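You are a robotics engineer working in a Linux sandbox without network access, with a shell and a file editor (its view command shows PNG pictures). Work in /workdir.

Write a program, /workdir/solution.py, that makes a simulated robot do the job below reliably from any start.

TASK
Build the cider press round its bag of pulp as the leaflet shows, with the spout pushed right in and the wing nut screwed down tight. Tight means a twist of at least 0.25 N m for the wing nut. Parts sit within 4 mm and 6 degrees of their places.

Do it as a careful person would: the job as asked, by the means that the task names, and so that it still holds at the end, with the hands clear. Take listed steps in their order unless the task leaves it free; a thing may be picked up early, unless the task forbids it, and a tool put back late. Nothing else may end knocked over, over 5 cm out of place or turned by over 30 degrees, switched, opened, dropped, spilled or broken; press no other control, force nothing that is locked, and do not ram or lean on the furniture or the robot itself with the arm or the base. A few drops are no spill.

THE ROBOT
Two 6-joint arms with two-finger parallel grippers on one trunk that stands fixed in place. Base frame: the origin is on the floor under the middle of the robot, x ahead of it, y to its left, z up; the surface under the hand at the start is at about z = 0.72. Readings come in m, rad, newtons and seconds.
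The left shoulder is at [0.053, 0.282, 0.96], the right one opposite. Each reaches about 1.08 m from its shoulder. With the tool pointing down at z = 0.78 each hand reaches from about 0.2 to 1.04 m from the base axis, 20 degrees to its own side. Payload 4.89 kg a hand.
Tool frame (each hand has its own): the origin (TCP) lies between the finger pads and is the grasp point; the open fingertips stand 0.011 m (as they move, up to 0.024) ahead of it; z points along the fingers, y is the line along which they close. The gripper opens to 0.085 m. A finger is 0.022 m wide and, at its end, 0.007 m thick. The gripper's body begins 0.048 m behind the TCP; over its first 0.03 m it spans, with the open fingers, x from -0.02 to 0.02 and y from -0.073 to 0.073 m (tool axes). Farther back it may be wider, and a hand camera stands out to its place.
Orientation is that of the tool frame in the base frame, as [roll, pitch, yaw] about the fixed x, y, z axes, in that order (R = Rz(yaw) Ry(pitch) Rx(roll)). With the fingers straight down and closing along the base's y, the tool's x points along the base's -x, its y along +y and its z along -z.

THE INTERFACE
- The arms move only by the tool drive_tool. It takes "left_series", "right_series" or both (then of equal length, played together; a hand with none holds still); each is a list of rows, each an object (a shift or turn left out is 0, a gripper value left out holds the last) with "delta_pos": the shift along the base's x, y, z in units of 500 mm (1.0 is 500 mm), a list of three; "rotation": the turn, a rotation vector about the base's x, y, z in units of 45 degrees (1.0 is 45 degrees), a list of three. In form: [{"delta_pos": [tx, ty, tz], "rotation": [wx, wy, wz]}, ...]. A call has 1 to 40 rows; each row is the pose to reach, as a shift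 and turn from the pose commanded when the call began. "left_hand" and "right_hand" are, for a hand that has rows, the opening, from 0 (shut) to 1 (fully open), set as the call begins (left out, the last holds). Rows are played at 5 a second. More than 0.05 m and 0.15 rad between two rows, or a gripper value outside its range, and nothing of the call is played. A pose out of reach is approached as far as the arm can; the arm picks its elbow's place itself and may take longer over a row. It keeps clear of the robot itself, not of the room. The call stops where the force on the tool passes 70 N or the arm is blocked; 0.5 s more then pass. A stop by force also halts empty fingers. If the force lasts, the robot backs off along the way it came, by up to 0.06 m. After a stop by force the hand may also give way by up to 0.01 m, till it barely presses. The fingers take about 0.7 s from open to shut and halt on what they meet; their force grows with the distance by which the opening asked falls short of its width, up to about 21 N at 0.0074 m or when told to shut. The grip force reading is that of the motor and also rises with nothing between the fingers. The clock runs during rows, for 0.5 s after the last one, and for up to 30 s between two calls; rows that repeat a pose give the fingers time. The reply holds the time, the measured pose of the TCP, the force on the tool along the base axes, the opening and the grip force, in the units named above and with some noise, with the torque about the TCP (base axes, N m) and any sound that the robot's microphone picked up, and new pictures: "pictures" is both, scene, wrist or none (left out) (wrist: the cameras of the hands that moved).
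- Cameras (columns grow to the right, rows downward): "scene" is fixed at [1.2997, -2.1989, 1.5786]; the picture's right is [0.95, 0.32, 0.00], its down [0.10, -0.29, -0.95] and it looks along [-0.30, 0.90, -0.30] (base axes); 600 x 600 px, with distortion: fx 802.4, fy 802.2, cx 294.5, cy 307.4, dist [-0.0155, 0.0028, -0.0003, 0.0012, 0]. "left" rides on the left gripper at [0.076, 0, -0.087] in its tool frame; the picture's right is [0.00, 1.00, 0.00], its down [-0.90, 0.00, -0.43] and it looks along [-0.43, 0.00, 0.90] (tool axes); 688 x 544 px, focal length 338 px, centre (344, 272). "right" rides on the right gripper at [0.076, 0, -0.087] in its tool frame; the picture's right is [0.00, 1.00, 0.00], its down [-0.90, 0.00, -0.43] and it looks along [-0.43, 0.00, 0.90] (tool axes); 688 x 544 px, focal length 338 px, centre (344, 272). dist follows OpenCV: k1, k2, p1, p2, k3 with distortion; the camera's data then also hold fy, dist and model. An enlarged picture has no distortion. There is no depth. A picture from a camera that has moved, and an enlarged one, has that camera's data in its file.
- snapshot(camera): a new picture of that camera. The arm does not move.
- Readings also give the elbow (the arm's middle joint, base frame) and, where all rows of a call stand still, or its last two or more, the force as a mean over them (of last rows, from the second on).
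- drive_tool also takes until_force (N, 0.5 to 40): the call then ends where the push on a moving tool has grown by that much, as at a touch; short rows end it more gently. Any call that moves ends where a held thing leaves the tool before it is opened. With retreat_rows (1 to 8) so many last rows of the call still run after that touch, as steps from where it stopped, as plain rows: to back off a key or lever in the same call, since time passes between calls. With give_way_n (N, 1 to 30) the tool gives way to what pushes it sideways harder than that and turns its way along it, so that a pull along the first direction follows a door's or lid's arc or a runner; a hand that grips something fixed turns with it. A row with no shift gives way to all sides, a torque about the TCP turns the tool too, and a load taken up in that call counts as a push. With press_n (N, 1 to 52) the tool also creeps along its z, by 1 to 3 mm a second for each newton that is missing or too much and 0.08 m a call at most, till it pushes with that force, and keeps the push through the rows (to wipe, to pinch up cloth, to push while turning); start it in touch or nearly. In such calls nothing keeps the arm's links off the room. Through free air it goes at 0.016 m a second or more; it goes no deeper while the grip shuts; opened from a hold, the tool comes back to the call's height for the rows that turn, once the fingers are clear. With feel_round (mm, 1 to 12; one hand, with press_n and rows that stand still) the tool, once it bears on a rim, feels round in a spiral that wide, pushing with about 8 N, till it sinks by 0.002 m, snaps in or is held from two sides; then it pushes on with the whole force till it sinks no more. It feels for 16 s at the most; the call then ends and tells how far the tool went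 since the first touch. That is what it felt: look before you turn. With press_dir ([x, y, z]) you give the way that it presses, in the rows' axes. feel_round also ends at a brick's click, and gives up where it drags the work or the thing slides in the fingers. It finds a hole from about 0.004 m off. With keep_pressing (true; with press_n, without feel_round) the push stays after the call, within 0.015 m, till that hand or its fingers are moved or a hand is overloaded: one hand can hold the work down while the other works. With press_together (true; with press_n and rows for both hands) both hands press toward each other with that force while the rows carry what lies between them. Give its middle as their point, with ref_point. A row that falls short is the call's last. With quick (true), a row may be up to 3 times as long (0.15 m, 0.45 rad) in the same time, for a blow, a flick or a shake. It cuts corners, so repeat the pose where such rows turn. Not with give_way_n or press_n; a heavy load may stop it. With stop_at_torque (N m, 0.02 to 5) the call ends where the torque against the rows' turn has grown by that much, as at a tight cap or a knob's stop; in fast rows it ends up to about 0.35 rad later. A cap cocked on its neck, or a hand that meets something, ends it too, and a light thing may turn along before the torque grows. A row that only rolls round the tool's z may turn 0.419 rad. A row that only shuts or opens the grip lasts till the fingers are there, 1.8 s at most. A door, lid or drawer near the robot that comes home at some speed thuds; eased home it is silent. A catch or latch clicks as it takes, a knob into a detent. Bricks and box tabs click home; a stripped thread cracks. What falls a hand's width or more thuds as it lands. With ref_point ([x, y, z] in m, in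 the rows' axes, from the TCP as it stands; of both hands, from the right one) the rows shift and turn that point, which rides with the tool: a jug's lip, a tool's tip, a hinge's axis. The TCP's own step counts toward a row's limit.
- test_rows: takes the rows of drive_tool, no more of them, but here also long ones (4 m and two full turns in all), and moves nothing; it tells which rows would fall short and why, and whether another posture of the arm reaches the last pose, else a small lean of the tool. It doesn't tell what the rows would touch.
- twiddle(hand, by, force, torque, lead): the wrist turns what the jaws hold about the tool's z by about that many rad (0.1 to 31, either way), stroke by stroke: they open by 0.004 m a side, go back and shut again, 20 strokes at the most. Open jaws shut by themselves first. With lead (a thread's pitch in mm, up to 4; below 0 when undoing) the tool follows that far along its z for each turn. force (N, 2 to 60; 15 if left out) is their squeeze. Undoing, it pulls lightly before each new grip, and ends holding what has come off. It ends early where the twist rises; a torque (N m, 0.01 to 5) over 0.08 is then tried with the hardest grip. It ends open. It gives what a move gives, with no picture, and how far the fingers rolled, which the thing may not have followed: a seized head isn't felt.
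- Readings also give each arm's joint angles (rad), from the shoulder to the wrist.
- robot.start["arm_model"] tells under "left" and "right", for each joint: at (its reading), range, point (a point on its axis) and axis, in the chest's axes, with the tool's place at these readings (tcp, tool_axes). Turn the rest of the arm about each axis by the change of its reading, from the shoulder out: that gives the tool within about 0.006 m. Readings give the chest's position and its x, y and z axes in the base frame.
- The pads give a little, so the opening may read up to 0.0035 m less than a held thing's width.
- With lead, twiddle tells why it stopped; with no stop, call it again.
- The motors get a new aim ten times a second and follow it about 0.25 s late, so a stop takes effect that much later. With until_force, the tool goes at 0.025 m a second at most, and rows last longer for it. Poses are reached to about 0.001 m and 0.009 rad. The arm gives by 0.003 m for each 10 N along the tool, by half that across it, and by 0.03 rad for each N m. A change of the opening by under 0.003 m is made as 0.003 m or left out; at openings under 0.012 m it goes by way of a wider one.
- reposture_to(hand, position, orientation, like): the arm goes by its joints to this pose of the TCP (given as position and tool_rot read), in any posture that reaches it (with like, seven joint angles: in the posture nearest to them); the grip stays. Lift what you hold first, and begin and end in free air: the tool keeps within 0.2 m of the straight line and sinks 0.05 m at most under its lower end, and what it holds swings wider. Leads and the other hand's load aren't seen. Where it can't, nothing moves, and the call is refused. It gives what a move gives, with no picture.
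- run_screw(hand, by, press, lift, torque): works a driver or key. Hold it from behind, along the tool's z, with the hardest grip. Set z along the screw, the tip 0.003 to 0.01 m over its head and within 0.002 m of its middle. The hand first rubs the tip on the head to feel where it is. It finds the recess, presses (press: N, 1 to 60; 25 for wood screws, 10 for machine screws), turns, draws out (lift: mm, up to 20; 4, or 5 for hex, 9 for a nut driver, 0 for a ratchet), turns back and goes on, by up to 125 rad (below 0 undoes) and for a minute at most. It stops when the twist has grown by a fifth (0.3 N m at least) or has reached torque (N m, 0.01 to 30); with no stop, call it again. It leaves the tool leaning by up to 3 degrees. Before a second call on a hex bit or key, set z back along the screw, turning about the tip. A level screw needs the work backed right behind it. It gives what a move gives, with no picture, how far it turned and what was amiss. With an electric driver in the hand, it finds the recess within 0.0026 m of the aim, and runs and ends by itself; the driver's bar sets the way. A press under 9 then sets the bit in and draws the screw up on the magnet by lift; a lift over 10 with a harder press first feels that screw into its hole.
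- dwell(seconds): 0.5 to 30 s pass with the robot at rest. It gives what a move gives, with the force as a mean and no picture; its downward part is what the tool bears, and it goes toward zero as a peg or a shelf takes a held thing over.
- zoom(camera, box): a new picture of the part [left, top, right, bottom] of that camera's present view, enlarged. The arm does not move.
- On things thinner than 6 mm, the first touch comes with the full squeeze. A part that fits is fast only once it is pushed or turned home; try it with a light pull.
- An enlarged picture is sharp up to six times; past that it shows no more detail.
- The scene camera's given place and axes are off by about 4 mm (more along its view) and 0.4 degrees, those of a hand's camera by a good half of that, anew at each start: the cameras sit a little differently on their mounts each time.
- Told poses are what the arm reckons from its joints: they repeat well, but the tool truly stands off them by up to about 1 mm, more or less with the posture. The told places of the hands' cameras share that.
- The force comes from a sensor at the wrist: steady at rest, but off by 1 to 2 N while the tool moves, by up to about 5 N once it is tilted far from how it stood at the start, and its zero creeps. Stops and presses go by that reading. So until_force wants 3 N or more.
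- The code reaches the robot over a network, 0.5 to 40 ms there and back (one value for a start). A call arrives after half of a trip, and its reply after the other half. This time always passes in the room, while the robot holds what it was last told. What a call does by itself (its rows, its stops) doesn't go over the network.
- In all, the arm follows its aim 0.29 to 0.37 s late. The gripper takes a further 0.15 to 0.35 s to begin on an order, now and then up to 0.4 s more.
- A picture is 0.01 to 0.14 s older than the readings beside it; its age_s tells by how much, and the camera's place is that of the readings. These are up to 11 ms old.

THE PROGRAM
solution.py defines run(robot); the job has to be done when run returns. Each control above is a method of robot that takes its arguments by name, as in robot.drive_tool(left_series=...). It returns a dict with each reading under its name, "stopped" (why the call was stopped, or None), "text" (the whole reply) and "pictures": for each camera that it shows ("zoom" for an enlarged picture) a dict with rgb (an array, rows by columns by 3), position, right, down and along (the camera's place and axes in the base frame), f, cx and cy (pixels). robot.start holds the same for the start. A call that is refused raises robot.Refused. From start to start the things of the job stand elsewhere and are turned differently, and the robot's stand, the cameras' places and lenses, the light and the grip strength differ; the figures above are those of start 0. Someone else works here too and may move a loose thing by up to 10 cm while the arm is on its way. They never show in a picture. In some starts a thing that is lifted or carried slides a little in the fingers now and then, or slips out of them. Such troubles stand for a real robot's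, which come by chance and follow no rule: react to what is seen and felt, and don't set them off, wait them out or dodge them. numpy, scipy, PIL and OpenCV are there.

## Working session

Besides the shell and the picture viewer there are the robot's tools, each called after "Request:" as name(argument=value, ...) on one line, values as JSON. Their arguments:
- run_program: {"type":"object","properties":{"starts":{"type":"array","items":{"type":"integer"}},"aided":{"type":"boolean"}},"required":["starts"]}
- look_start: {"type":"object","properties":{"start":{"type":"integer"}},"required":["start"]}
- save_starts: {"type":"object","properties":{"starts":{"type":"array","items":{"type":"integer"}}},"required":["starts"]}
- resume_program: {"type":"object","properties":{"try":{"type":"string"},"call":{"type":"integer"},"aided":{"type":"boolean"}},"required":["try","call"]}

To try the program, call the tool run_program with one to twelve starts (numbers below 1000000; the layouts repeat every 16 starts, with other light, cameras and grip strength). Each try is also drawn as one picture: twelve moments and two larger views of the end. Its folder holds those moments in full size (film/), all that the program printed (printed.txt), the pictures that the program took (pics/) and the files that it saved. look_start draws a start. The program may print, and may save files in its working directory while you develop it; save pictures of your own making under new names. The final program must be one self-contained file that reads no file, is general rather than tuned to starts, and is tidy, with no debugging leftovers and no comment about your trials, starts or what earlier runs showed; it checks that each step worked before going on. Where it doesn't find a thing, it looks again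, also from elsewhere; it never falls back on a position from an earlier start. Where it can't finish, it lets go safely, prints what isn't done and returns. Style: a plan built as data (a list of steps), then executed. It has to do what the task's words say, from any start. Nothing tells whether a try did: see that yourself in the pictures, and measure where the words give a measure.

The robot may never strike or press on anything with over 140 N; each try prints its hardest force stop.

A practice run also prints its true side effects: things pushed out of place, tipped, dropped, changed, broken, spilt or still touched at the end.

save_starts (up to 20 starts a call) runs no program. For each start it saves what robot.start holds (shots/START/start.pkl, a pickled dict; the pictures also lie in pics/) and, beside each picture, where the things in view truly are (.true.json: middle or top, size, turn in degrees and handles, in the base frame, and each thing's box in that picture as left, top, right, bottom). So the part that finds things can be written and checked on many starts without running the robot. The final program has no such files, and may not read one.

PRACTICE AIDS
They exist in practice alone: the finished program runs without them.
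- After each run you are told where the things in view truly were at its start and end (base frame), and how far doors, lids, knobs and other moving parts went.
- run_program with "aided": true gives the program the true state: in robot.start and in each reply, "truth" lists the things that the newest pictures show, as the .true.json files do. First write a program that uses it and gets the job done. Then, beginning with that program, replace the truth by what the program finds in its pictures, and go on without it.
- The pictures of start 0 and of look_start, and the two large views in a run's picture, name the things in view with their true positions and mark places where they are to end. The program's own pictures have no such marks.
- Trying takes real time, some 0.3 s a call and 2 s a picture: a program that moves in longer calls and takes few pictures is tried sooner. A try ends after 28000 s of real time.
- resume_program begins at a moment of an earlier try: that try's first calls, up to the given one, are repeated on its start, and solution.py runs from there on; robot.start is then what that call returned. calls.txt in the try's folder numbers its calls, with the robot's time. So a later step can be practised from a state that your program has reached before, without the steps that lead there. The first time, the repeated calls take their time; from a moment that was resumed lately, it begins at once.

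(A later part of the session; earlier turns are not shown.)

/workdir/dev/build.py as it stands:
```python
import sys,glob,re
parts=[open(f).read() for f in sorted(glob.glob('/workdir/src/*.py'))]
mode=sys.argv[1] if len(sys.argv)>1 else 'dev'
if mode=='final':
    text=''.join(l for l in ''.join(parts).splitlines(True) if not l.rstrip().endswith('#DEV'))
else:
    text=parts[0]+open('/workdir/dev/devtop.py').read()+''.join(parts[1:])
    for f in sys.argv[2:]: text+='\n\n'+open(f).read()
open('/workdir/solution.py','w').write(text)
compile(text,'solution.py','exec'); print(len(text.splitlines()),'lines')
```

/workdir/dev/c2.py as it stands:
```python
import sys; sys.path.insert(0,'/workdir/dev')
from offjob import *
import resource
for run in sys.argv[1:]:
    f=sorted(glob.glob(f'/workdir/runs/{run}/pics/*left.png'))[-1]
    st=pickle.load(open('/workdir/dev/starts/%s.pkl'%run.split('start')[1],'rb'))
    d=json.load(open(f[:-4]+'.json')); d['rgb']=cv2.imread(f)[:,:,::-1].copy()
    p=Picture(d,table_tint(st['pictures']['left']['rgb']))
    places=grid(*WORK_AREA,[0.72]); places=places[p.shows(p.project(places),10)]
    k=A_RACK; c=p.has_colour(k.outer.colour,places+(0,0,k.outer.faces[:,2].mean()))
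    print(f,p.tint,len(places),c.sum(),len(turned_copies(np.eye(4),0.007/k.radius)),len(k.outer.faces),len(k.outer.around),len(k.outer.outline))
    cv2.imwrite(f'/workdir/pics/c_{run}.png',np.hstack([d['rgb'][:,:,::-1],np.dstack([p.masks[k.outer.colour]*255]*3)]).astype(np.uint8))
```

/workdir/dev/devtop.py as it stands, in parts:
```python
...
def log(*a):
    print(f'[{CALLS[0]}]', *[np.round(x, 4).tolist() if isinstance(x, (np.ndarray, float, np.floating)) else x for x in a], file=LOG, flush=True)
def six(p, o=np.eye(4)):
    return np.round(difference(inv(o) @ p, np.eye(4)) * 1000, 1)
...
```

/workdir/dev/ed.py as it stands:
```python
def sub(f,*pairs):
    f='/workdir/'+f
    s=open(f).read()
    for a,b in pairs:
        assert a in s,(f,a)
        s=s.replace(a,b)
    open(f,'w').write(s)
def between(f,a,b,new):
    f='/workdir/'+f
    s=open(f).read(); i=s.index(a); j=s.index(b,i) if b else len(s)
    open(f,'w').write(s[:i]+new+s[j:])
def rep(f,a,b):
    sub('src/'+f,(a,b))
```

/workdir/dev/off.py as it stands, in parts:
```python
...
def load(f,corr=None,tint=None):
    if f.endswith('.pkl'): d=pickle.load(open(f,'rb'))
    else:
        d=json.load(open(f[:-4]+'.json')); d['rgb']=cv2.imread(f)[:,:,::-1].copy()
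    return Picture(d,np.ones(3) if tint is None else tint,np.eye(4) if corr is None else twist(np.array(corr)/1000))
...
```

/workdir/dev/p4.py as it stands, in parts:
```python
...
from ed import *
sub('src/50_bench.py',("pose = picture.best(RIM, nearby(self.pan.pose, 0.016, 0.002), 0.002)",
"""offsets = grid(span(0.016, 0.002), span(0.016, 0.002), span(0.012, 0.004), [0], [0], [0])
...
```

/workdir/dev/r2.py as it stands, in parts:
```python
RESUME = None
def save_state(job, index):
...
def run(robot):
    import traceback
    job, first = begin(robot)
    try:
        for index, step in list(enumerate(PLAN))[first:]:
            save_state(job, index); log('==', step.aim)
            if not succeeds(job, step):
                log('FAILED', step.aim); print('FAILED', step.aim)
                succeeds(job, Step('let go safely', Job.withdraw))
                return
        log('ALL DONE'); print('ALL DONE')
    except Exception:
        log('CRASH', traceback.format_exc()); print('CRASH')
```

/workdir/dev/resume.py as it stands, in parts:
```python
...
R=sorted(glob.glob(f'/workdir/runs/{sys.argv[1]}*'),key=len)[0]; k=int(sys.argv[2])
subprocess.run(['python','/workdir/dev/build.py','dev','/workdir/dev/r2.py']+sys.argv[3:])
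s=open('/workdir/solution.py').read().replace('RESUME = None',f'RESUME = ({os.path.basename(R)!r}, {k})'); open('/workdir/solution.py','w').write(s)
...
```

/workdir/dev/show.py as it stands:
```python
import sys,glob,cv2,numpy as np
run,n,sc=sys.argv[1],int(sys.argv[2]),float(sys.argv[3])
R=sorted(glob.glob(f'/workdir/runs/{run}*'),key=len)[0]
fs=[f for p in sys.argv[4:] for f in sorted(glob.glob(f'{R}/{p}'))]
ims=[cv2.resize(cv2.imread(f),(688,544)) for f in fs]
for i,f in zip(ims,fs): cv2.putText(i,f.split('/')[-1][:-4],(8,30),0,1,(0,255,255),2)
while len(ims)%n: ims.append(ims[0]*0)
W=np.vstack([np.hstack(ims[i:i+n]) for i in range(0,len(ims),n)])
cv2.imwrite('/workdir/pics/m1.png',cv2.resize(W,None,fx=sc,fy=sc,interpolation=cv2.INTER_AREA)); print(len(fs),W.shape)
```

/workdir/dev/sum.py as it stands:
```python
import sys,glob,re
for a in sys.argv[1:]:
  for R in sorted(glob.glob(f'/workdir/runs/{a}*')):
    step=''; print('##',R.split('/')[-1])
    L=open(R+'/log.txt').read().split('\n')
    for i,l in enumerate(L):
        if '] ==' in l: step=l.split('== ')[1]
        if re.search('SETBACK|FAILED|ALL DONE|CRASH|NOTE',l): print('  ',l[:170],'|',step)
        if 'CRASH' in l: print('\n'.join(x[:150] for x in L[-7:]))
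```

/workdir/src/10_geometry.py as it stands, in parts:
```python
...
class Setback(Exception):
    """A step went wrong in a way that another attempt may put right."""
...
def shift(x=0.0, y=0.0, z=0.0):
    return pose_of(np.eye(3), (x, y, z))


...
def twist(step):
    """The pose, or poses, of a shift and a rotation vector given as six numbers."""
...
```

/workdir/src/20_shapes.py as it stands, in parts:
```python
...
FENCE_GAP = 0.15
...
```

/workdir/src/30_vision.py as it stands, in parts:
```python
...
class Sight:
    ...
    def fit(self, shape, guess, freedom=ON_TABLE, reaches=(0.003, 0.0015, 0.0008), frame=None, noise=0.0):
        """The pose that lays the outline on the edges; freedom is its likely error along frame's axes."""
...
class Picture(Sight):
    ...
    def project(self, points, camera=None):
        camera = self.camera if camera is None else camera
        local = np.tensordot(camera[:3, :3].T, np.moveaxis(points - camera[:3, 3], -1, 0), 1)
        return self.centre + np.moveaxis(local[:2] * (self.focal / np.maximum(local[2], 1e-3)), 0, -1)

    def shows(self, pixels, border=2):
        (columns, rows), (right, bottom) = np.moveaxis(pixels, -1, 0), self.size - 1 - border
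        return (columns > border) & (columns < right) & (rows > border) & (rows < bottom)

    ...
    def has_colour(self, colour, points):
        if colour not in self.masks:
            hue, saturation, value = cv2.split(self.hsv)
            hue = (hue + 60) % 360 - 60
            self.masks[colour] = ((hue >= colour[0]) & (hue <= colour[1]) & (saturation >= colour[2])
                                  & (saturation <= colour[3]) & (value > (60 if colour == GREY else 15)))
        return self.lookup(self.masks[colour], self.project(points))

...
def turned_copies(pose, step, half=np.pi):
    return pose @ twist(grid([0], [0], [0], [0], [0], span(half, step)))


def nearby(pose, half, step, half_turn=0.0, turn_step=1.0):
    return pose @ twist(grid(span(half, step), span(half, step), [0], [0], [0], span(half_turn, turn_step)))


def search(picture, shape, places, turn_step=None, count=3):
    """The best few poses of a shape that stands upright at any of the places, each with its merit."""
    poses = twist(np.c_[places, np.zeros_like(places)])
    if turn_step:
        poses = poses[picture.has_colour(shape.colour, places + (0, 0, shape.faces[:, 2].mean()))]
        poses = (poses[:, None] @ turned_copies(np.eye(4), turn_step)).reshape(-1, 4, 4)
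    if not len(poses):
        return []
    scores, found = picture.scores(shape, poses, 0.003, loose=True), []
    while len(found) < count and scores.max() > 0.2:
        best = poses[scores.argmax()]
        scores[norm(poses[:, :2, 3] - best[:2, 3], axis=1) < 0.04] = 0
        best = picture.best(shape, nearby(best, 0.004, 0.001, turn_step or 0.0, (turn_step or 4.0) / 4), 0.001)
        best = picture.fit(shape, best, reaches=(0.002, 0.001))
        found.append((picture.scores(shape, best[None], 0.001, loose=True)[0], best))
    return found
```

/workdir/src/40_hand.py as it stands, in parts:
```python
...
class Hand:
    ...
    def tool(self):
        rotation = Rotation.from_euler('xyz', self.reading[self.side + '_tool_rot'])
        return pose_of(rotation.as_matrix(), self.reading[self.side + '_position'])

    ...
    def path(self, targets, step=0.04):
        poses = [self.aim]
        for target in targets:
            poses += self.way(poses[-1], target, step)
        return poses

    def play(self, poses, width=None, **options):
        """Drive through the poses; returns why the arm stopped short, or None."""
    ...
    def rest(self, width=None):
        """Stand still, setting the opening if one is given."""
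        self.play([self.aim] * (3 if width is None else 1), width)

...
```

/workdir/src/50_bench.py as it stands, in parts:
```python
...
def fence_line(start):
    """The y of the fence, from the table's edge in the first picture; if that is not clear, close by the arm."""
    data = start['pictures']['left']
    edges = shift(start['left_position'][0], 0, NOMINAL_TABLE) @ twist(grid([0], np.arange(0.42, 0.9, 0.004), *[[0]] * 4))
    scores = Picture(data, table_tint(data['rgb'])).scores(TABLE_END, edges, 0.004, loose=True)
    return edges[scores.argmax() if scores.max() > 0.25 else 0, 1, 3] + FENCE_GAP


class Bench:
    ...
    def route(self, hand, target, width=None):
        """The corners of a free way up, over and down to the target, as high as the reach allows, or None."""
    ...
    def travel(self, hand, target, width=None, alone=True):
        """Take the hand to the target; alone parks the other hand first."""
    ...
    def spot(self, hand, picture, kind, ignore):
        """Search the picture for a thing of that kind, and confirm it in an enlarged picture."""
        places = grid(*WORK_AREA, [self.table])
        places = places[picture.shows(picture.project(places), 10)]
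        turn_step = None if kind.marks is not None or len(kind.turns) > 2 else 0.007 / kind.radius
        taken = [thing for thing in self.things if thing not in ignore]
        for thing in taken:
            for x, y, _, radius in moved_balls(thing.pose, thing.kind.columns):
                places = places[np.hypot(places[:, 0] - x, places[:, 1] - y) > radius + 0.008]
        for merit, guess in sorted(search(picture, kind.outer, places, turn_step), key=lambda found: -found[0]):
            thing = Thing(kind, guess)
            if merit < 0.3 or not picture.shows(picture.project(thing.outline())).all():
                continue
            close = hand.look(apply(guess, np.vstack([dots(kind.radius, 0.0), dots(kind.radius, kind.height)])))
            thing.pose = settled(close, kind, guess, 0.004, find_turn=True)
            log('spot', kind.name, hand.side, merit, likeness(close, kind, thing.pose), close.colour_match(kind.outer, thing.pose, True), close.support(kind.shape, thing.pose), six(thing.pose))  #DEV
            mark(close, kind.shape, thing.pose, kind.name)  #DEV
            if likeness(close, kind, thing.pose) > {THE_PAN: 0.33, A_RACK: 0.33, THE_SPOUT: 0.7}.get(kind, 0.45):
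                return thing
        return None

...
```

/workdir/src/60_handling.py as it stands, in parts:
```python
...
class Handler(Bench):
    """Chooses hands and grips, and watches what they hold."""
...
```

View /workdir/pics/m1.png

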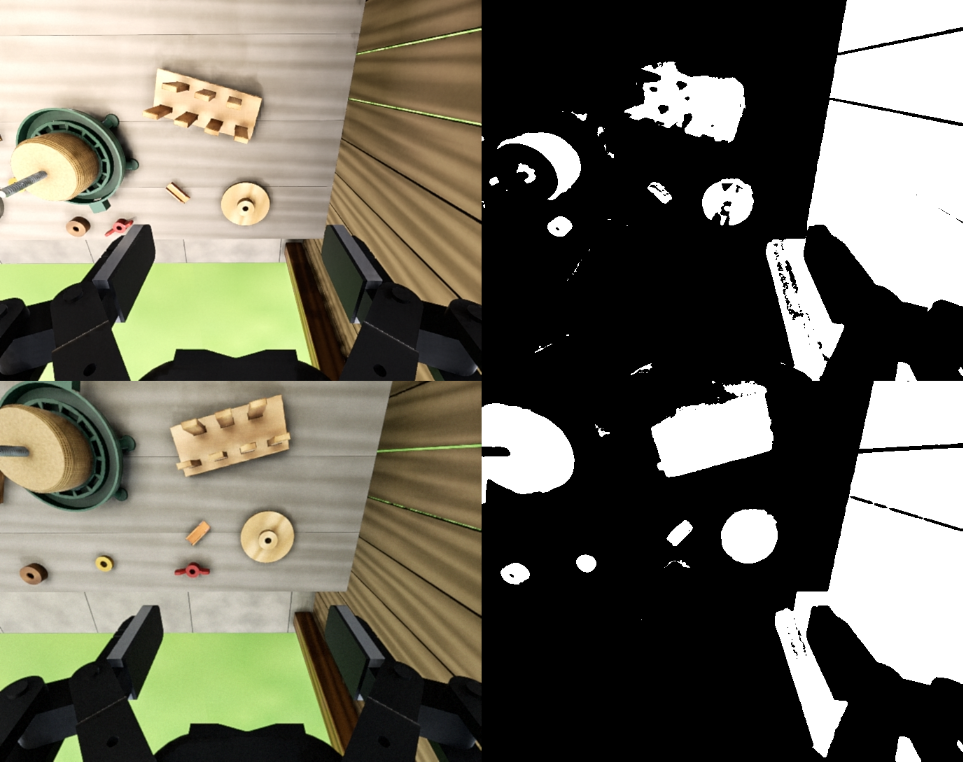

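```bash
cd /workdir && cat >> dev/c2.py <<'E'
    if os.environ.get('CUT'): places=places[places[:,1]<fence_line(st)-FENCE_GAP]
    t=time.time(); r=search(p,k.outer,places,0.007/k.radius); print([(round(m,2),six(q)[:2]) for m,q in r],time.time()-t,resource.getrusage(0).ru_maxrss/1000,'MB')
E
OMP_NUM_THREADS=1 python dev/c2.py 026_start45 | tail -1
python - <<'E'
import sys; sys.path.insert(0,'dev')
from ed import *
between('src/30_vision.py','def search(',None,'''def search(picture, shape, places, turn_step=None, count=3):
    """The best few poses of a shape that stands upright at any of the places, each with its merit."""
    if turn_step:
        places = places[picture.has_colour(shape.colour, places + (0, 0, shape.faces[:, 2].mean()))]
    if not len(places):
        return []
    poses, turns = twist(np.c_[places, np.zeros_like(places)]), turned_copies(np.eye(4), turn_step or 7.0)
    scores, found = np.array([picture.scores(shape, poses @ turned, 0.003, loose=True) for turned in turns]), []
    while len(found) < count and scores.max() > 0.2:
        turned, place = np.unravel_index(scores.argmax(), scores.shape)
        scores[:, norm(places - places[place], axis=1) < 0.04] = 0
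        near = nearby(poses[place] @ turns[turned], 0.004, 0.001, turn_step or 0.0, (turn_step or 4.0) / 4)
        best = picture.fit(shape, picture.best(shape, near, 0.001), reaches=(0.002, 0.001))
        found.append((picture.scores(shape, best[None], 0.001, loose=True)[0], best))
    return found


''')
rep('50_bench.py',"places = places[picture.shows(picture.project(places), 10)]","places = places[picture.shows(picture.project(places), 10) & (places[:, 1] < self.fence - FENCE_GAP)]")
E
tail -c 200 src/30_vision.py; head -3 src/40_hand.py; OMP_NUM_THREADS=1 python dev/c2.py 026_start45 026_start41| grep MB;  CUT=1 OMP_NUM_THREADS=1 python dev/c2.py 026_start45 026_start41| grep MB; grep -n "FENCE_GAP" src/*.py | head -3
```

```text
[(np.float64(0.81), array([561.4, 124.5])), (np.float64(0.48), array([572.5, 164.8])), (np.float64(0.46), array([550.5,  84.4]))] 2.9110536575317383 1622.2 MB
4)
        best = picture.fit(shape, picture.best(shape, near, 0.001), reaches=(0.002, 0.001))
        found.append((picture.scores(shape, best[None], 0.001, loose=True)[0], best))
    return found


# ---------------------------------------------------------------------------------------------
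# An arm with its gripper and camera
# ---------------------------------------------------------------------------------------------
[(np.float64(0.81), array([561.4, 124.5])), (np.float64(0.53), array([1044.1,  395.1])), (np.float64(0.48), array([572.5, 164.8]))] 1.5186703205108643 189.124 MB
[(np.float64(0.84), array([465.9, 177.7])), (np.float64(0.41), array([440., 601.])), (np.float64(0.45), array([455.9, 218.7]))] 1.6606719493865967 189.36 MB
[(np.float64(0.81), array([561.4, 124.5])), (np.float64(0.53), array([1044.1,  395.1])), (np.float64(0.48), array([572.5, 164.8]))] 0.8681089878082275 193.468 MB
[(np.float64(0.84), array([465.9, 177.7])), (np.float64(0.45), array([455.9, 218.7])), (np.float64(0.33), array([1004.4,  424.5]))] 0.9831609725952148 197.256 MB
src/20_shapes.py:188:FENCE_GAP = 0.15
src/50_bench.py:20:    return edges[scores.argmax() if scores.max() > 0.25 else 0, 1, 3] + FENCE_GAP
src/50_bench.py:165:        places = places[picture.shows(picture.project(places), 10) & (places[:, 1] < self.fence - FENCE_GAP)]
```

```bash
cd /workdir && cat dev/resume.py; python - <<'E'
import sys; sys.path.insert(0,'dev')
from ed import *
sub('dev/r2.py',("log('==', step.aim)\n            if not","log('==', step.aim, resource.getrusage(0).ru_maxrss // 1000)\n            if not"),("RESUME = None","import resource\nRESUME = None"))
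E
cat > dev/s1.py <<'E'
_put_in = Handler.put_in
def put_in(self, hand, holder, seat, clear, mouth, play=0.005):
    todo = SLIPS.get(hand.load.kind.name, [])
    share = todo.pop(0) if todo and holder is self.pan else None
    if share is not None:
        other = self.other(hand)
        if norm(other.aim[:3, 3] - other.home[:3, 3]) > 0.02: self.travel(other, other.home, alone=False)
        poses = hand.path(self.route(hand, shift(z=clear) @ holder.pose @ seat @ inv(hand.load.pose)))
        n = max(1, int(len(poses) * share))
        hand.play(poses[1:n + 1]); kind = hand.load.kind; load, hand.load = hand.load, None
        hand.play((poses[n + 1:] + [poses[-1]] * 3)[:3], 0.085); hand.rest(0.0); hand.load = load
        log('NOTE drop', kind.name, hand.tool[:3, 3])
        raise Setback(f'the {kind.name} slipped (emulated)')
    return _put_in(self, hand, holder, seat, clear, mouth, play)
Handler.put_in = put_in
E
cat > dev/s1a.py <<'E'
SLIPS = {'stave': [0.5, None, None, 0.25, None, None, 0.75, None, None, None, 0.6, None, None, None, 0.4]}
PLAN = PLAN[:21]
E
python dev/resume.py 025_start24 7 dev/s1.py dev/s1a.py
```

```text
# usage: resume.py RUN STEPINDEX [extra dev files]  -> builds solution.py, prints the call to resume from
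import sys,glob,subprocess,os
R=sorted(glob.glob(f'/workdir/runs/{sys.argv[1]}*'),key=len)[0]; k=int(sys.argv[2])
subprocess.run(['python','/workdir/dev/build.py','dev','/workdir/dev/r2.py']+sys.argv[3:])
s=open('/workdir/solution.py').read().replace('RESUME = None',f'RESUME = ({os.path.basename(R)!r}, {k})'); open('/workdir/solution.py','w').write(s)
print(os.path.basename(R),[l for l in open(R+'/steps.txt') if l.startswith(f'{k} ')][0])
2220 lines
025_start24 7 85 stand stave 1 in its pocket
```

Request:
resume_program(try="025_start24", call=85)

```text
start 24: the program ran to its end; ended at 2162 s after 908 calls; force stops 0; side effects: none; picture: runs/027_start24/film.png
truly, at the start (base frame, m): press pan middle [0.533, -0.129, 0.84], turned 102.0 degrees; oak stave middle [0.519, -0.501, 0.79], turned 163.0 degrees; oak stave middle [0.536, -0.445, 0.79], turned 163.0 degrees; oak stave middle [0.553, -0.39, 0.79], turned 163.0 degrees; oak stave middle [0.57, -0.334, 0.79], turned 163.0 degrees; oak stave middle [0.474, -0.456, 0.79], turned 163.0 degrees; oak stave middle [0.491, -0.401, 0.79], turned 163.0 degrees; oak stave middle [0.508, -0.345, 0.79], turned 163.0 degrees; oak stave middle [0.556, 0.092, 0.79], turned -151.0 degrees; oak stave middle [0.528, 0.143, 0.79], turned -151.0 degrees; oak stave middle [0.5, 0.194, 0.79], turned -151.0 degrees; oak stave middle [0.472, 0.245, 0.79], turned -151.0 degrees; oak stave middle [0.492, 0.091, 0.79], turned -151.0 degrees; oak stave middle [0.465, 0.142, 0.79], turned -151.0 degrees; oak stave middle [0.437, 0.192, 0.79], turned -151.0 degrees; basket hoop middle [0.715, -0.464, 0.741], turned 3.0 degrees
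truly, at the end (base frame, m): press pan middle [0.526, -0.13, 0.84], turned 101.0 degrees; oak stave middle [0.439, -0.131, 0.834], turned -1.0 degrees; oak stave middle [0.446, -0.164, 0.834], turned -156.0 degrees; oak stave middle [0.466, -0.19, 0.834], turned -130.0 degrees; oak stave middle [0.581, -0.167, 0.834], turned 153.0 degrees; oak stave middle [0.495, -0.205, 0.834], turned -104.0 degrees; oak stave middle [0.427, -0.459, 0.725], turned -9.0 degrees; oak stave middle [0.529, -0.206, 0.834], turned -78.0 degrees; oak stave middle [0.56, -0.192, 0.834], turned -53.0 degrees; oak stave middle [0.447, -0.099, 0.834], turned 153.0 degrees; oak stave middle [0.499, -0.059, 0.834], turned -79.0 degrees; oak stave middle [0.468, -0.073, 0.834], turned 127.0 degrees; oak stave middle [0.589, -0.135, 0.834], turned -1.0 degrees; oak stave middle [0.562, -0.076, 0.834], turned -130.0 degrees; oak stave middle [0.533, -0.06, 0.834], turned -104.0 degrees; basket hoop middle [0.715, -0.464, 0.741], turned 3.0 degrees
Setback while trying to stand stave 1 in its pocket: the stave slipped (emulated).
Setback while trying to stand stave 3 in its pocket: the stave slipped (emulated).
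Setback while trying to stand stave 5 in its pocket: the stave slipped (emulated).
Setback while trying to stand stave 5 in its pocket: the stave does not go into its place.
Setback while trying to stand stave 5 in its pocket: the stave does not go into its place.
Setback while trying to stand stave 5 in its pocket: the stave does not go into its place.
Setback while trying to stand stave 8 in its pocket: the stave slipped (emulated).
Setback while trying to stand stave 11 in its pocket: the stave slipped (emulated).
ALL DONE
```

```bash
cd /workdir; python dev/sum.py 027 | cut -c1-190; grep "==" runs/027_start24/log.txt | awk '{print $1,$NF}' | tr '\n' ' '; ls runs/027_start24/*fallen*
```

```text
## 027_start24
   [95] NOTE drop stave [0.5521, -0.0374, 1.134] | stand stave 1 in its pocket 184
   [95] SETBACK the stave slipped (emulated)  | stand stave 1 in its pocket 184
   [137] NOTE fallen stave 0.9115 [0.5255, 0.0234, 0.7808] [-0.0, -0.0005, 1.0] [-0.8953, -0.4454, -0.0003] | stand stave 1 in its pocket 184
   [137] NOTE pick left 0.027 0.0 0.0005 0.0 [-0.0, 0.0, 0.1239] | stand stave 1 in its pocket 184
   [143] NOTE rest True [492.2, 92.1, 725.4, 0.0, -0.0, -2641.1] | stand stave 1 in its pocket 184
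   [215] NOTE drop stave [0.4365, 0.1941, 1.1358] | stand stave 3 in its pocket 495
   [215] SETBACK the stave slipped (emulated)  | stand stave 3 in its pocket 495
   [276] NOTE drop stave [0.4699, -0.072, 1.1047] | stand stave 5 in its pocket 495
   [276] SETBACK the stave slipped (emulated)  | stand stave 5 in its pocket 495
   [318] NOTE fallen stave 0.8281 [0.3856, 0.005, 0.7278] [0.7539, -0.6538, 0.0644] [0.0423, -0.0495, -0.9979] | stand stave 5 in its pocket 495
   [318] NOTE pick right 0.027 0.0 0.5881 1.0472 [-0.0239, 0.0, 0.1218] | stand stave 5 in its pocket 495
   [325] NOTE rest True [436.7, 194.2, 725.4, -0.0, -0.0, 499.1] | stand stave 5 in its pocket 495
   [356] SETBACK the stave does not go into its place  | stand stave 5 in its pocket 495
   [358] NOTE rest True [436.7, 194.2, 725.4, -0.0, -0.0, 499.1] | stand stave 5 in its pocket 495
   [389] SETBACK the stave does not go into its place  | stand stave 5 in its pocket 495
   [391] NOTE rest True [436.7, 194.2, 725.4, -0.0, -0.0, 499.1] | stand stave 5 in its pocket 495
   [422] SETBACK the stave does not go into its place  | stand stave 5 in its pocket 495
   [424] NOTE rest False [800.0, -116.0, 724.1, 1209.1, 1209.3, -1209.2] | stand stave 5 in its pocket 495
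   [465] NOTE fallen stave 0.9275 [0.799, -0.1759, 0.7235] [0.0034, -1.0, -0.0025] [-0.0007, -0.0025, 1.0] | stand stave 5 in its pocket 495
   [465] NOTE pick left 0.027 0.0 0.5211 1.0472 [0.0232, 0.0, 0.1214] | stand stave 5 in its pocket 495
   [472] NOTE rest True [492.3, 92.0, 725.4, 0.0, -0.0, -2640.5] | stand stave 5 in its pocket 495
   [565] NOTE drop stave [0.4756, -0.2581, 1.1345] | stand stave 8 in its pocket 515
   [565] SETBACK the stave slipped (emulated)  | stand stave 8 in its pocket 515
   [604] NOTE fallen stave 0.8941 [0.4408, -0.3531, 0.724] [0.3075, 0.9515, 0.0034] [-0.001, 0.0039, -1.0] | stand stave 8 in its pocket 515
   [604] NOTE pick right 0.027 1.5708 0.2584 1.309 [-0.0229, 0.0, 0.1141] | stand stave 8 in its pocket 515
   [610] NOTE rest False [674.7, -154.7, 724.1, 613.9, 1482.2, -613.9] | stand stave 8 in its pocket 515
   [648] NOTE fallen stave 0.9498 [0.7193, -0.1986, 0.7243] [-0.7095, 0.7047, 0.0027] [-0.0008, -0.0046, 1.0] | stand stave 8 in its pocket 515
   [648] NOTE pick right 0.027 0.0 0.5263 1.0472 [0.0232, 0.0, 0.1214] | stand stave 8 in its pocket 515
   [654] NOTE rest True [519.1, -500.3, 725.4, -0.0, 0.0, -299.0] | stand stave 8 in its pocket 515
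   [702] NOTE fallen stave 0.8202 [0.57, -0.3344, 0.7872] [-0.0004, 0.0026, 1.0] [0.9576, -0.288, 0.0012] | stand stave 8 in its pocket 515
   [702] NOTE pick right 0.027 0.0 0.0026 0.0 [-0.0, 0.0, 0.1239] | stand stave 8 in its pocket 515
   [707] NOTE rest True [555.5, 93.7, 725.4, -0.0, -0.0, 501.0] | stand stave 8 in its pocket 515
   [785] NOTE drop stave [0.5054, -0.3283, 1.135] | stand stave 11 in its pocket 532
   [785] SETBACK the stave slipped (emulated)  | stand stave 11 in its pocket 532
   [826] NOTE fallen stave 0.7118 [0.4233, -0.4585, 0.7248] [0.0344, 0.9994, 0.0038] [-0.0041, 0.0039, -1.0] | stand stave 11 in its pocket 532
   [877] NOTE fallen stave 0.7686 [0.4274, -0.4606, 0.7244] [-0.0213, -0.9993, -0.0301] [-0.1641, -0.0263, 0.9861] | stand stave 12 in its pocket 537
   [930] NOTE fallen stave 0.5694 [0.582, -0.1047, 0.846] [-0.0137, -0.0666, 0.9977] [0.9047, 0.4241, 0.0407] | stand stave 13 in its pocket 537
   [930] NOTE pick left 0.01 0.0 0.0681 0.0 [-0.0, -0.0, 0.1251] | stand stave 13 in its pocket 537
   [936] NOTE rest True [527.8, 144.9, 725.4, 0.0, -0.0, -2640.8] | stand stave 13 in its pocket 537
   [993] ALL DONE | stand stave 14 in its pocket 537
[85] 184 [191] 495 [206] 495 [252] 495 [267] 495 [511] 515 [526] 515 [555] 515 [746] 532 [761] 532 [776] 532 [841] 537 [894] 537 [978] 537 runs/027_start24/m137_fallen.jpg
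runs/027_start24/m318_fallen.jpg
runs/027_start24/m465_fallen.jpg
runs/027_start24/m604_fallen.jpg
runs/027_start24/m648_fallen.jpg
runs/027_start24/m702_fallen.jpg
runs/027_start24/m826_fallen.jpg
runs/027_start24/m877_fallen.jpg
runs/027_start24/m930_fallen.jpg
```

View /workdir/runs/027_start24/film.png

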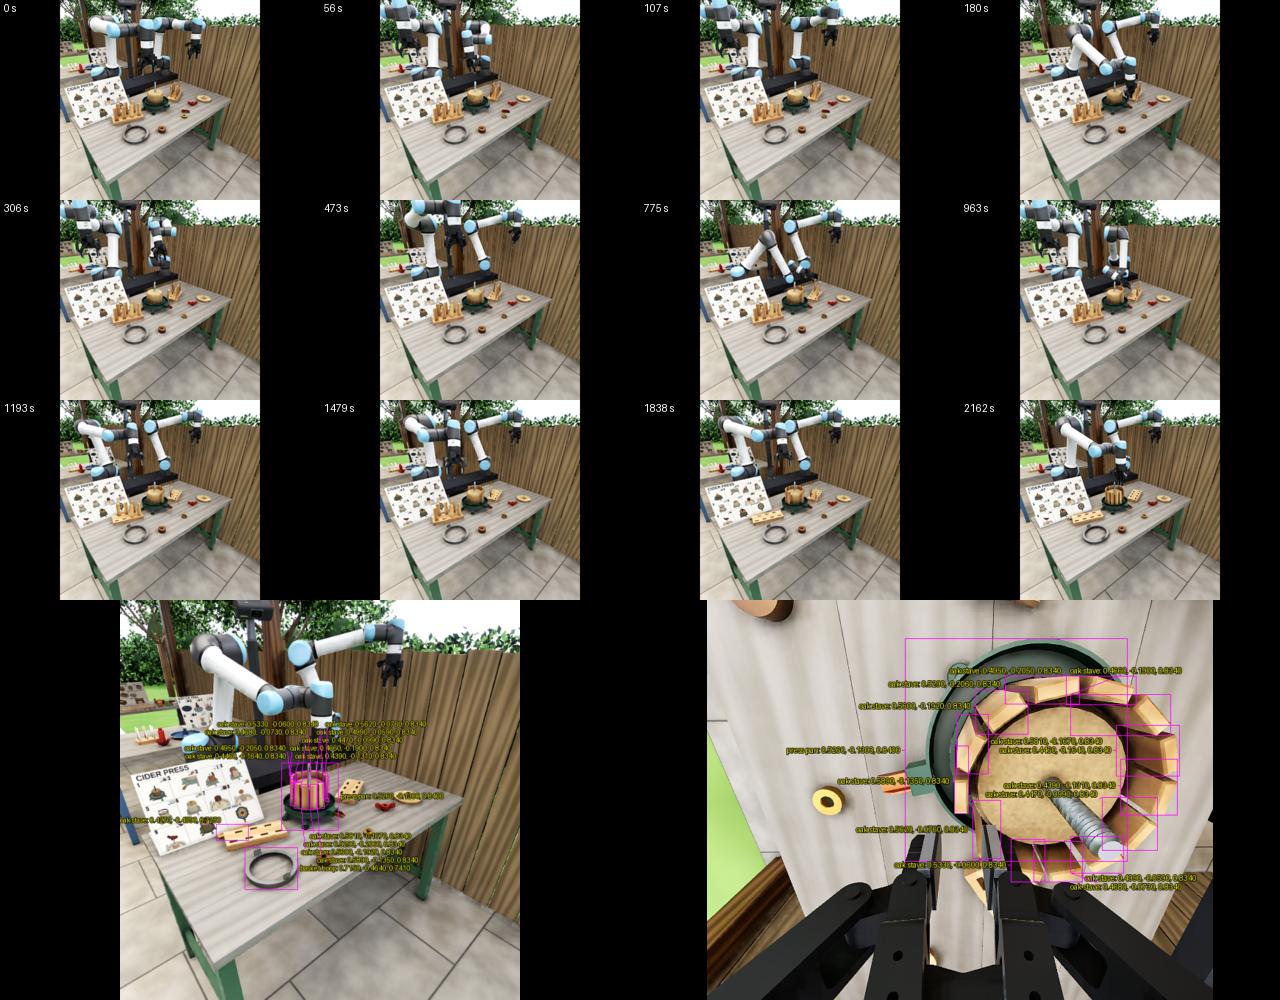

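```bash
cd /workdir && awk -F'[][]' '$2>=318 && $2<=360' runs/027_start24/log.txt | cut -c1-200; python dev/show.py 027_start24 3 0.62 m318_fallen.jpg 'm32[6-9]_held*' 'm33[0-9]_held*' m877_fallen.jpg m702_fallen.jpg
```

```text
[318] NOTE fallen stave 0.8281 [0.3856, 0.005, 0.7278] [0.7539, -0.6538, 0.0644] [0.0423, -0.0495, -0.9979]
[318] cands 
[318] NOTE pick right 0.027 0.0 0.5881 1.0472 [-0.0239, 0.0, 0.1218]
[325] NOTE rest True [436.7, 194.2, 725.4, -0.0, -0.0, 499.1]
[327] fingers stave 0.5 0.9062 [0.4, 0.2, -0.4, -0.2, 16.2, 3.3] [7.5, 0.3, -2.9, -0.3, -15.4, 4.2]
[330] lower stave [0.7, -1.3, 19.4, -4.2, -5.3, -4.8] [-0.3, -3.0, 2.2]
[332] fingers stave 0.5 0.625 [0.4, -0.1, -0.3, 0.0, 20.8, 1.1] [10.8, -0.7, -7.1, -0.0, 14.8, 0.2]
[335] lower stave [-0.1, 0.4, 18.0, 1.0, 1.0, 4.8] [0.0, -3.3, 2.1]
[337] fingers stave 0.5625 0.6562 [0.4, 0.3, -0.5, -0.1, 17.0, 2.4] [13.6, 0.5, -8.7, -0.1, -162.7, 6.8]
[340] lower stave [1.1, -0.3, 9.3, -2.3, -5.6, 5.0] [-0.6, -2.9, 2.4]
[342] fingers stave 0.5 0.75 [0.2, -0.1, -0.5, 0.1, 11.2, -0.2] [7.4, -0.0, -2.6, 0.0, -3.0, 1.7]
[345] lower stave [0.4, -0.8, 18.8, -3.8, -4.9, 0.4] [-0.8, -2.8, 2.5]
[347] fingers stave 0.4688 0.6562 [0.2, 0.1, -0.3, 0.0, 10.3, 0.2] [3.9, 0.3, -0.5, -0.0, 121.2, 0.5]
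[350] lower stave [-0.4, -0.3, 19.0, -0.1, 0.4, 1.8] [0.5, -2.8, 2.1]
[352] fingers stave 0.4688 0.5 [0.2, -0.1, -0.4, 0.1, 11.9, -1.3] [14.5, -0.1, -9.6, 0.2, -181.3, -1.5]
[355] lower stave [0.4, 0.0, 20.5, 4.9, -0.9, -5.9] [-0.7, -3.2, 1.6]
[356] SETBACK the stave does not go into its place 
[358] NOTE rest True [436.7, 194.2, 725.4, -0.0, -0.0, 499.1]
[360] fingers stave 0.75 0.6562 [0.6, 0.0, -0.4, 0.2, 59.4, -4.0] [12.1, 0.1, -6.3, 0.6, -101.0, -5.5]
6 (1088, 2064, 3)
```

View /workdir/pics/m1.png

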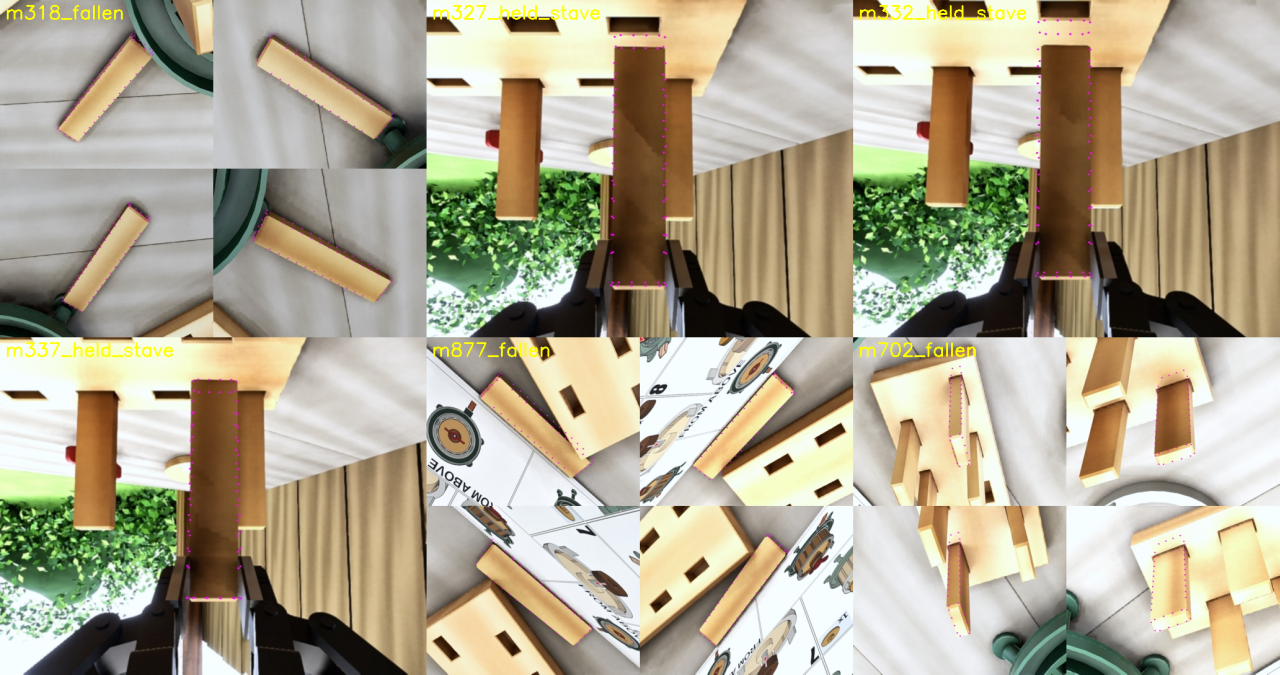

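```bash
cd /workdir && awk -F'[][]' '($2>=143 && $2<=150) || ($2>=472 && $2<=486) || ($2>=654 && $2<=682) || ($2>=707 && $2<=714)' runs/027_start24/log.txt | grep -v "spot\|cands" | cut -c1-160; sed -n '/^STAVE_TOP/,/^HOOP/p' src/20_shapes.py | head -30; sed -n '/^def box/,/^LEAFLET/p' src/20_shapes.py | head -60
```

```text
[143] NOTE rest True [492.2, 92.1, 725.4, 0.0, -0.0, -2641.1]
[145] fingers stave 0.5 0.6364 [-0.1, -0.6, -0.1, 0.8, 2.0, 1.1] [-3.4, -0.9, 6.3, 1.1, 88.6, 2.9]
[148] lower stave [-0.0, -0.7, 16.4, 0.6, -5.4, -2.3] [-1.5, 0.2, 2.3]
[150] fingers stave 0.4773 0.5909 [0.3, -0.9, 0.2, 0.6, 11.5, 0.4] [1.2, -1.0, -7.8, 2.9, 28.2, -0.1]
[472] NOTE rest True [492.3, 92.0, 725.4, 0.0, -0.0, -2640.5]
[474] fingers stave 0.4773 0.8182 [0.4, -0.4, 0.3, 0.6, -10.6, 4.8] [0.4, -0.9, -3.5, 1.4, 14.0, 3.9]
[477] lower stave [-0.4, 0.0, 3.2, -0.2, 6.8, -0.4] [-0.5, 1.1, -0.7]
[654] NOTE rest True [519.1, -500.3, 725.4, -0.0, 0.0, -299.0]
[657] fingers stave 0.5 0.4545 [0.7, -0.2, 0.7, 0.2, -0.9, -1.0] [0.5, -0.3, 0.5, 0.2, 177.8, -3.0]
[660] lower stave [0.2, 0.7, 21.6, 2.6, 0.9, -2.0] [1.0, 5.3, -5.4]
[662] fingers stave 0.8636 0.4545 [-0.0, -0.2, -0.4, -0.0, 69.6, -3.1] [0.7, -0.3, 0.9, -0.1, 189.9, -4.6]
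[665] lower stave [0.1, 0.1, 0.1, 0.6, 1.4, -0.0] [1.0, 4.7, -5.0]
[681] slots [0.0, 0.04, 0.11, 0.14, 0.12, 0.11, 0.16]
[681] slots [0.91, 0.93, 1.0, 0.04, 0.75, 0.0, 0.88]
[707] NOTE rest True [555.5, 93.7, 725.4, -0.0, -0.0, 501.0]
[709] fingers stave 0.6136 0.5227 [-0.5, -0.1, -0.0, -0.3, -6.3, 2.3] [-1.3, -0.0, -7.3, 0.3, 98.0, 3.5]
[712] lower stave [-0.2, -1.5, -2.5, -5.3, 0.6, 2.4] [0.0, -0.1, 0.7]
STAVE_TOP = Shape(np.vstack([rectangle(0.007, 0.024, STAVE_LENGTH, (4, 10)),
                             rectangle(STAVE_THICKNESS, STAVE_WIDTH, STAVE_LENGTH - 0.0015, (4, 10))]),
                  grid([0.0], [-0.008, 0.0, 0.008], [STAVE_LENGTH]), WOOD)
STAVE_CORNERS = np.array([(0, -0.0135, 0.002), (0, -0.0135, STAVE_LENGTH - 0.002), (0, -0.0115, STAVE_LENGTH),
                          (0, 0.012, STAVE_LENGTH)])
HELD_STAVE = Shape(np.vstack([
    line((-0.004, -0.0135, 0.002), (0.004, -0.0135, 0.002), 12, facing=(0, -1, 0)),
    line((0.004, -0.0135, STAVE_LENGTH - 0.002), (-0.004, -0.0135, STAVE_LENGTH - 0.002), 4, facing=(0, -1, 0)),
    line((-0.0035, -0.0115, STAVE_LENGTH), (0.0035, -0.0115, STAVE_LENGTH), 8),
    line((0.0035, 0.0117, STAVE_LENGTH), (-0.0035, 0.0117, STAVE_LENGTH), 10),
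    line((0.005, -0.0125, 0.0), (0.005, -0.0125, 0.1), 6, facing=(0, -1, 0)),
    line((-0.005, -0.0125, 0.1), (-0.005, -0.0125, 0.0), 6, facing=(0, -1, 0))]),
    STAVE_TOP.faces, WOOD)
RACK = Shape(rectangle(0.096, 0.2293, RACK_HEIGHT, (14, 26)),
             grid([-0.041, 0.0, 0.041], [-0.107, -0.04, 0.04, 0.107], [RACK_HEIGHT]), WOOD,
             np.vstack([grid([-0.062, 0.062], [-0.1, 0.1], [0.02]), grid([-0.04, 0.0, 0.04], [-0.128, 0.128], [0.02])]))

SPOUT = Shape(np.vstack([
    with_mirrored(line((-0.017, -0.012, SPOUT_HEIGHT), (0.031, -0.012, SPOUT_HEIGHT), 16)),
    with_mirrored(line((0.031, -0.0095, SPOUT_HEIGHT), (-0.017, -0.0095, SPOUT_HEIGHT), 12)),
    with_mirrored(line((-0.017, -0.0095, SPOUT_HEIGHT), (-0.017, -0.012, SPOUT_HEIGHT), 3, bright=1)),
    with_mirrored(line((-0.033, -0.012, 0.004), (-0.017, -0.012, SPOUT_HEIGHT), 5)),
    line((-0.033, 0.0095, 0.0027), (-0.033, -0.0095, 0.0027), 8),
    line((0.033, -0.0085, 0.0025), (0.033, 0.0085, 0.0025), 8)]),
    grid([-0.028, -0.01, 0.01, 0.028], [-0.006, 0.006], [0.007]), COPPER,
    np.vstack([grid([-0.025, 0.0, 0.025], [-0.022, 0.022], [0.007]), grid([-0.043, 0.043], [-0.008, 0.008], [0.005])]))
SPOUT_END = Shape(SPOUT.outline[SPOUT.outline[:, 0] < -0.005], SPOUT.faces[SPOUT.faces[:, 0] < 0], GLARING_COPPER)

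BAND = Shape(np.vstack([circle(0.0859, HOOP_HEIGHT, 80), circle(0.0722, HOOP_HEIGHT, 80, hole=True)]),
             dots(0.079, HOOP_HEIGHT, 12), GREY)
```

```bash
cd /workdir && ls runs/027_start24/m6[78]*; python dev/show.py 027_start24 2 0.7 'm67[0-9]_staves*' 'm68[0-9]_staves*'; sed -n '/^def prism/,$p' src/20_shapes.py | head -5; grep -n "SOLID_" -A2 src/20_shapes.py | head -50; grep -n "^def " src/20_shapes.py
```

```text
runs/027_start24/m670_rack.jpg
runs/027_start24/m671_rack.jpg
runs/027_start24/m672_rack.jpg
runs/027_start24/m673_rack.jpg
runs/027_start24/m674_rack.jpg
runs/027_start24/m678_rack.jpg
runs/027_start24/m681_staves.jpg
runs/027_start24/m684_staves.jpg
2 (544, 1376, 3)
167:SOLID_STAVE = Shape(slab([(-0.0047, 0), (0.0047, 0), (0.0047, STAVE_LENGTH), (-0.0047, STAVE_LENGTH)], 0.0264),
168-                    grid([0], [0], np.linspace(0.008, 0.12, 6)), OAK, solid=True)
169:SOLID_SPOUT = Shape(np.vstack([
170-    with_mirrored(face(np.array([(-0.033, -0.012, 0), (0.033, -0.012, 0), (0.033, -0.012, SPOUT_HEIGHT),
171-                                 (-0.017, -0.012, SPOUT_HEIGHT), (-0.033, -0.012, 0.004)]))),
--
174:SOLID_HOOP = Shape(np.vstack([drum(0.0859, 0.0722, 0, HOOP_HEIGHT), with_opposite(slab(
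175-    [(0.08, HOOP_HEIGHT), (0.083, HOOP_HEIGHT), (0.083, TAB_TOP), (0.08, TAB_TOP)], 0.026)[::2])]),
176-    dots(0.08, 0.014), STEEL, solid=True)
177:SOLID_PLATE = Shape(np.vstack([drum(0.0667, 0.0087, 0, 0.014), drum(0.0231, 0.0087, 0.014, PLATE_HEIGHT)]),
178-                    dots(0.05, 0.007), WOOD, solid=True)
179:SOLID_BLOCK = Shape(drum(0.027, 0.0102, 0, BLOCK_HEIGHT), dots(0.019, BLOCK_HEIGHT / 2), BROWN, solid=True)
180:SOLID_WASHER = Shape(drum(0.021, 0.0099, 0, WASHER_HEIGHT), dots(0.016, WASHER_HEIGHT / 2), BRASS, solid=True)
181:SOLID_NUT = Shape(np.vstack([drum(0.018, 0.0083, 0, NUT_HEIGHT), with_opposite(slab(
182-    [(0.018, 0.008), (0.043, 0.02), (0.043, 0.034), (0.03, 0.0355), (0.018, 0.025)], 0.007))]),
183-    np.vstack([dots(0.013, NUT_HEIGHT / 2, 4), grid([-0.037, -0.026, 0.026, 0.037], [0], [0.026])]), RED, solid=True)
37:def circle(radius, height, count, hole=False, start=0.0, end=2 * np.pi):
44:def line(start, end, count, bright=0, facing=(0, 0, 1)):
52:def rectangle(size_x, size_y, height, counts, hole=False, bright=0):
59:def placed(pose, outline):
65:def with_opposite(outline):
69:def with_mirrored(outline):
73:def dots(radius, height, count=8):
77:def face(corners):
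85:def slab(profile, width):
92:def drum(radius, hole, low, high):
101:def pocket(number):
106:def ring_shape(radius, hole, height, colour):
```

View /workdir/pics/m1.png

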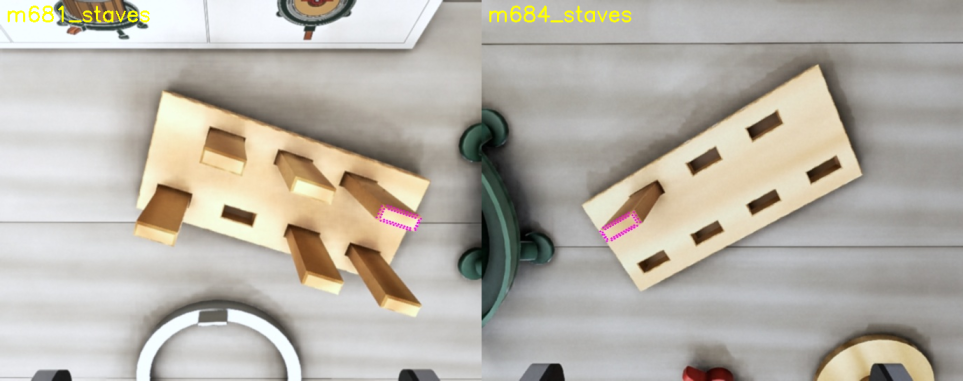

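```bash
cd /workdir && awk -F'[][]' '($2>=666 && $2<=684)' runs/027_start24/log.txt | cut -c1-160; grep -h "spot rack" runs/027_start24/log.txt | awk '$6>0.33' | cut -c1-120 | head -20;  python dev/show.py 027_start24 3 0.55 'm67[0-8]_rack*'
```

```text
[670] spot rack right 0.8482 0.285 0.3 0.825 [517.7, -408.5, 719.4, 0.0, 0.0, 2843.7]
[671] spot rack right 0.484 0.3412 0.525 0.65 [505.0, -449.7, 719.4, 0.0, -0.0, -297.9]
[672] spot rack right 0.4656 0.2337 0.55 0.4125 [1001.0, 169.4, 719.4, -0.0, 0.0, 2288.5]
[673] spot rack right 0.4562 0.1462 0.3 0.475 [537.1, -345.1, 719.4, -0.0, -0.0, -298.1]
[674] spot rack right 0.4136 0.1641 0.525 0.3 [1001.2, 141.4, 719.4, 0.0, -0.0, -882.0]
[678] spot rack left 0.8647 0.9167 0.9167 0.925 [489.4, 157.0, 719.4, 0.0, -0.0, -2640.0]
[681] slots [0.0, 0.04, 0.11, 0.14, 0.12, 0.11, 0.16]
[681] slots [0.91, 0.93, 1.0, 0.04, 0.75, 0.0, 0.88]
[684] slots [0.09, 0.18, 0.25, 0.11, 0.0, 0.0, 0.0]
[684] slots [0.0, 0.2, 0.09, 0.11, 0.77, 0.14, 0.36]
[104] spot rack right 0.8024 0.855 0.9 0.8375 [517.8, -408.4, 719.4, 0.0, 0.0, 2843.8]
[111] spot rack left 0.7912 0.7763 0.9 0.825 [489.2, 156.9, 719.4, -0.0, -0.0, -2640.2]
[163] spot rack right 0.8366 0.625 0.6667 0.775 [517.7, -408.3, 719.4, 0.0, 0.0, 2843.6]
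[170] spot rack left 0.858 0.8125 1.0 0.8 [489.7, 156.8, 719.4, -0.0, 0.0, 502.2]
[224] spot rack right 0.8157 0.8438 0.9 0.825 [517.8, -408.6, 719.4, -0.0, 0.0, -298.0]
[231] spot rack left 0.8357 0.75 0.8333 0.8625 [489.6, 156.8, 719.4, 0.0, -0.0, -2640.2]
[285] spot rack right 0.8399 0.855 0.9 0.8875 [517.9, -408.8, 719.4, -0.0, 0.0, -298.1]
[292] spot rack left 0.8289 0.975 1.0 0.9625 [489.0, 156.9, 719.4, 0.0, -0.0, -2640.2]
[434] spot rack right 0.8299 0.855 0.9 0.8625 [517.8, -408.4, 719.4, -0.0, 0.0, -297.6]
[441] spot rack left 0.8289 0.7812 0.8333 0.9125 [489.3, 157.0, 719.4, -0.0, -0.0, 501.1]
[483] spot rack right 0.821 0.8325 0.9 0.8125 [517.8, -408.5, 719.4, -0.0, 0.0, -297.9]
[490] spot rack left 0.9058 0.8708 0.9167 0.9 [489.3, 157.0, 719.4, 0.0, -0.0, -2640.2]
[573] spot rack right 0.9044 0.6583 0.6667 0.85 [517.9, -408.9, 719.4, 0.0, 0.0, 2844.4]
[580] spot rack left 0.8679 1.0 1.0 1.0 [489.5, 157.1, 719.4, 0.0, -0.0, -2640.0]
[617] spot rack right 0.7502 0.9875 1.0 0.975 [517.6, -408.4, 719.4, 0.0, 0.0, 2843.3]
[624] spot rack left 0.8262 0.8823 0.9167 0.9625 [489.5, 157.1, 719.4, 0.0, -0.0, -2639.9]
[671] spot rack right 0.484 0.3412 0.525 0.65 [505.0, -449.7, 719.4, 0.0, -0.0, -297.9]
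[678] spot rack left 0.8647 0.9167 0.9167 0.925 [489.4, 157.0, 719.4, 0.0, -0.0, -2640.0]
[717] spot rack right 0.6821 0.405 0.6 0.675 [519.6, -402.3, 719.4, 0.0, -0.0, -297.9]
[724] spot rack left 0.8404 0.8938 0.9167 0.925 [489.6, 156.9, 719.4, -0.0, -0.0, 501.7]
6 (1088, 2064, 3)
```

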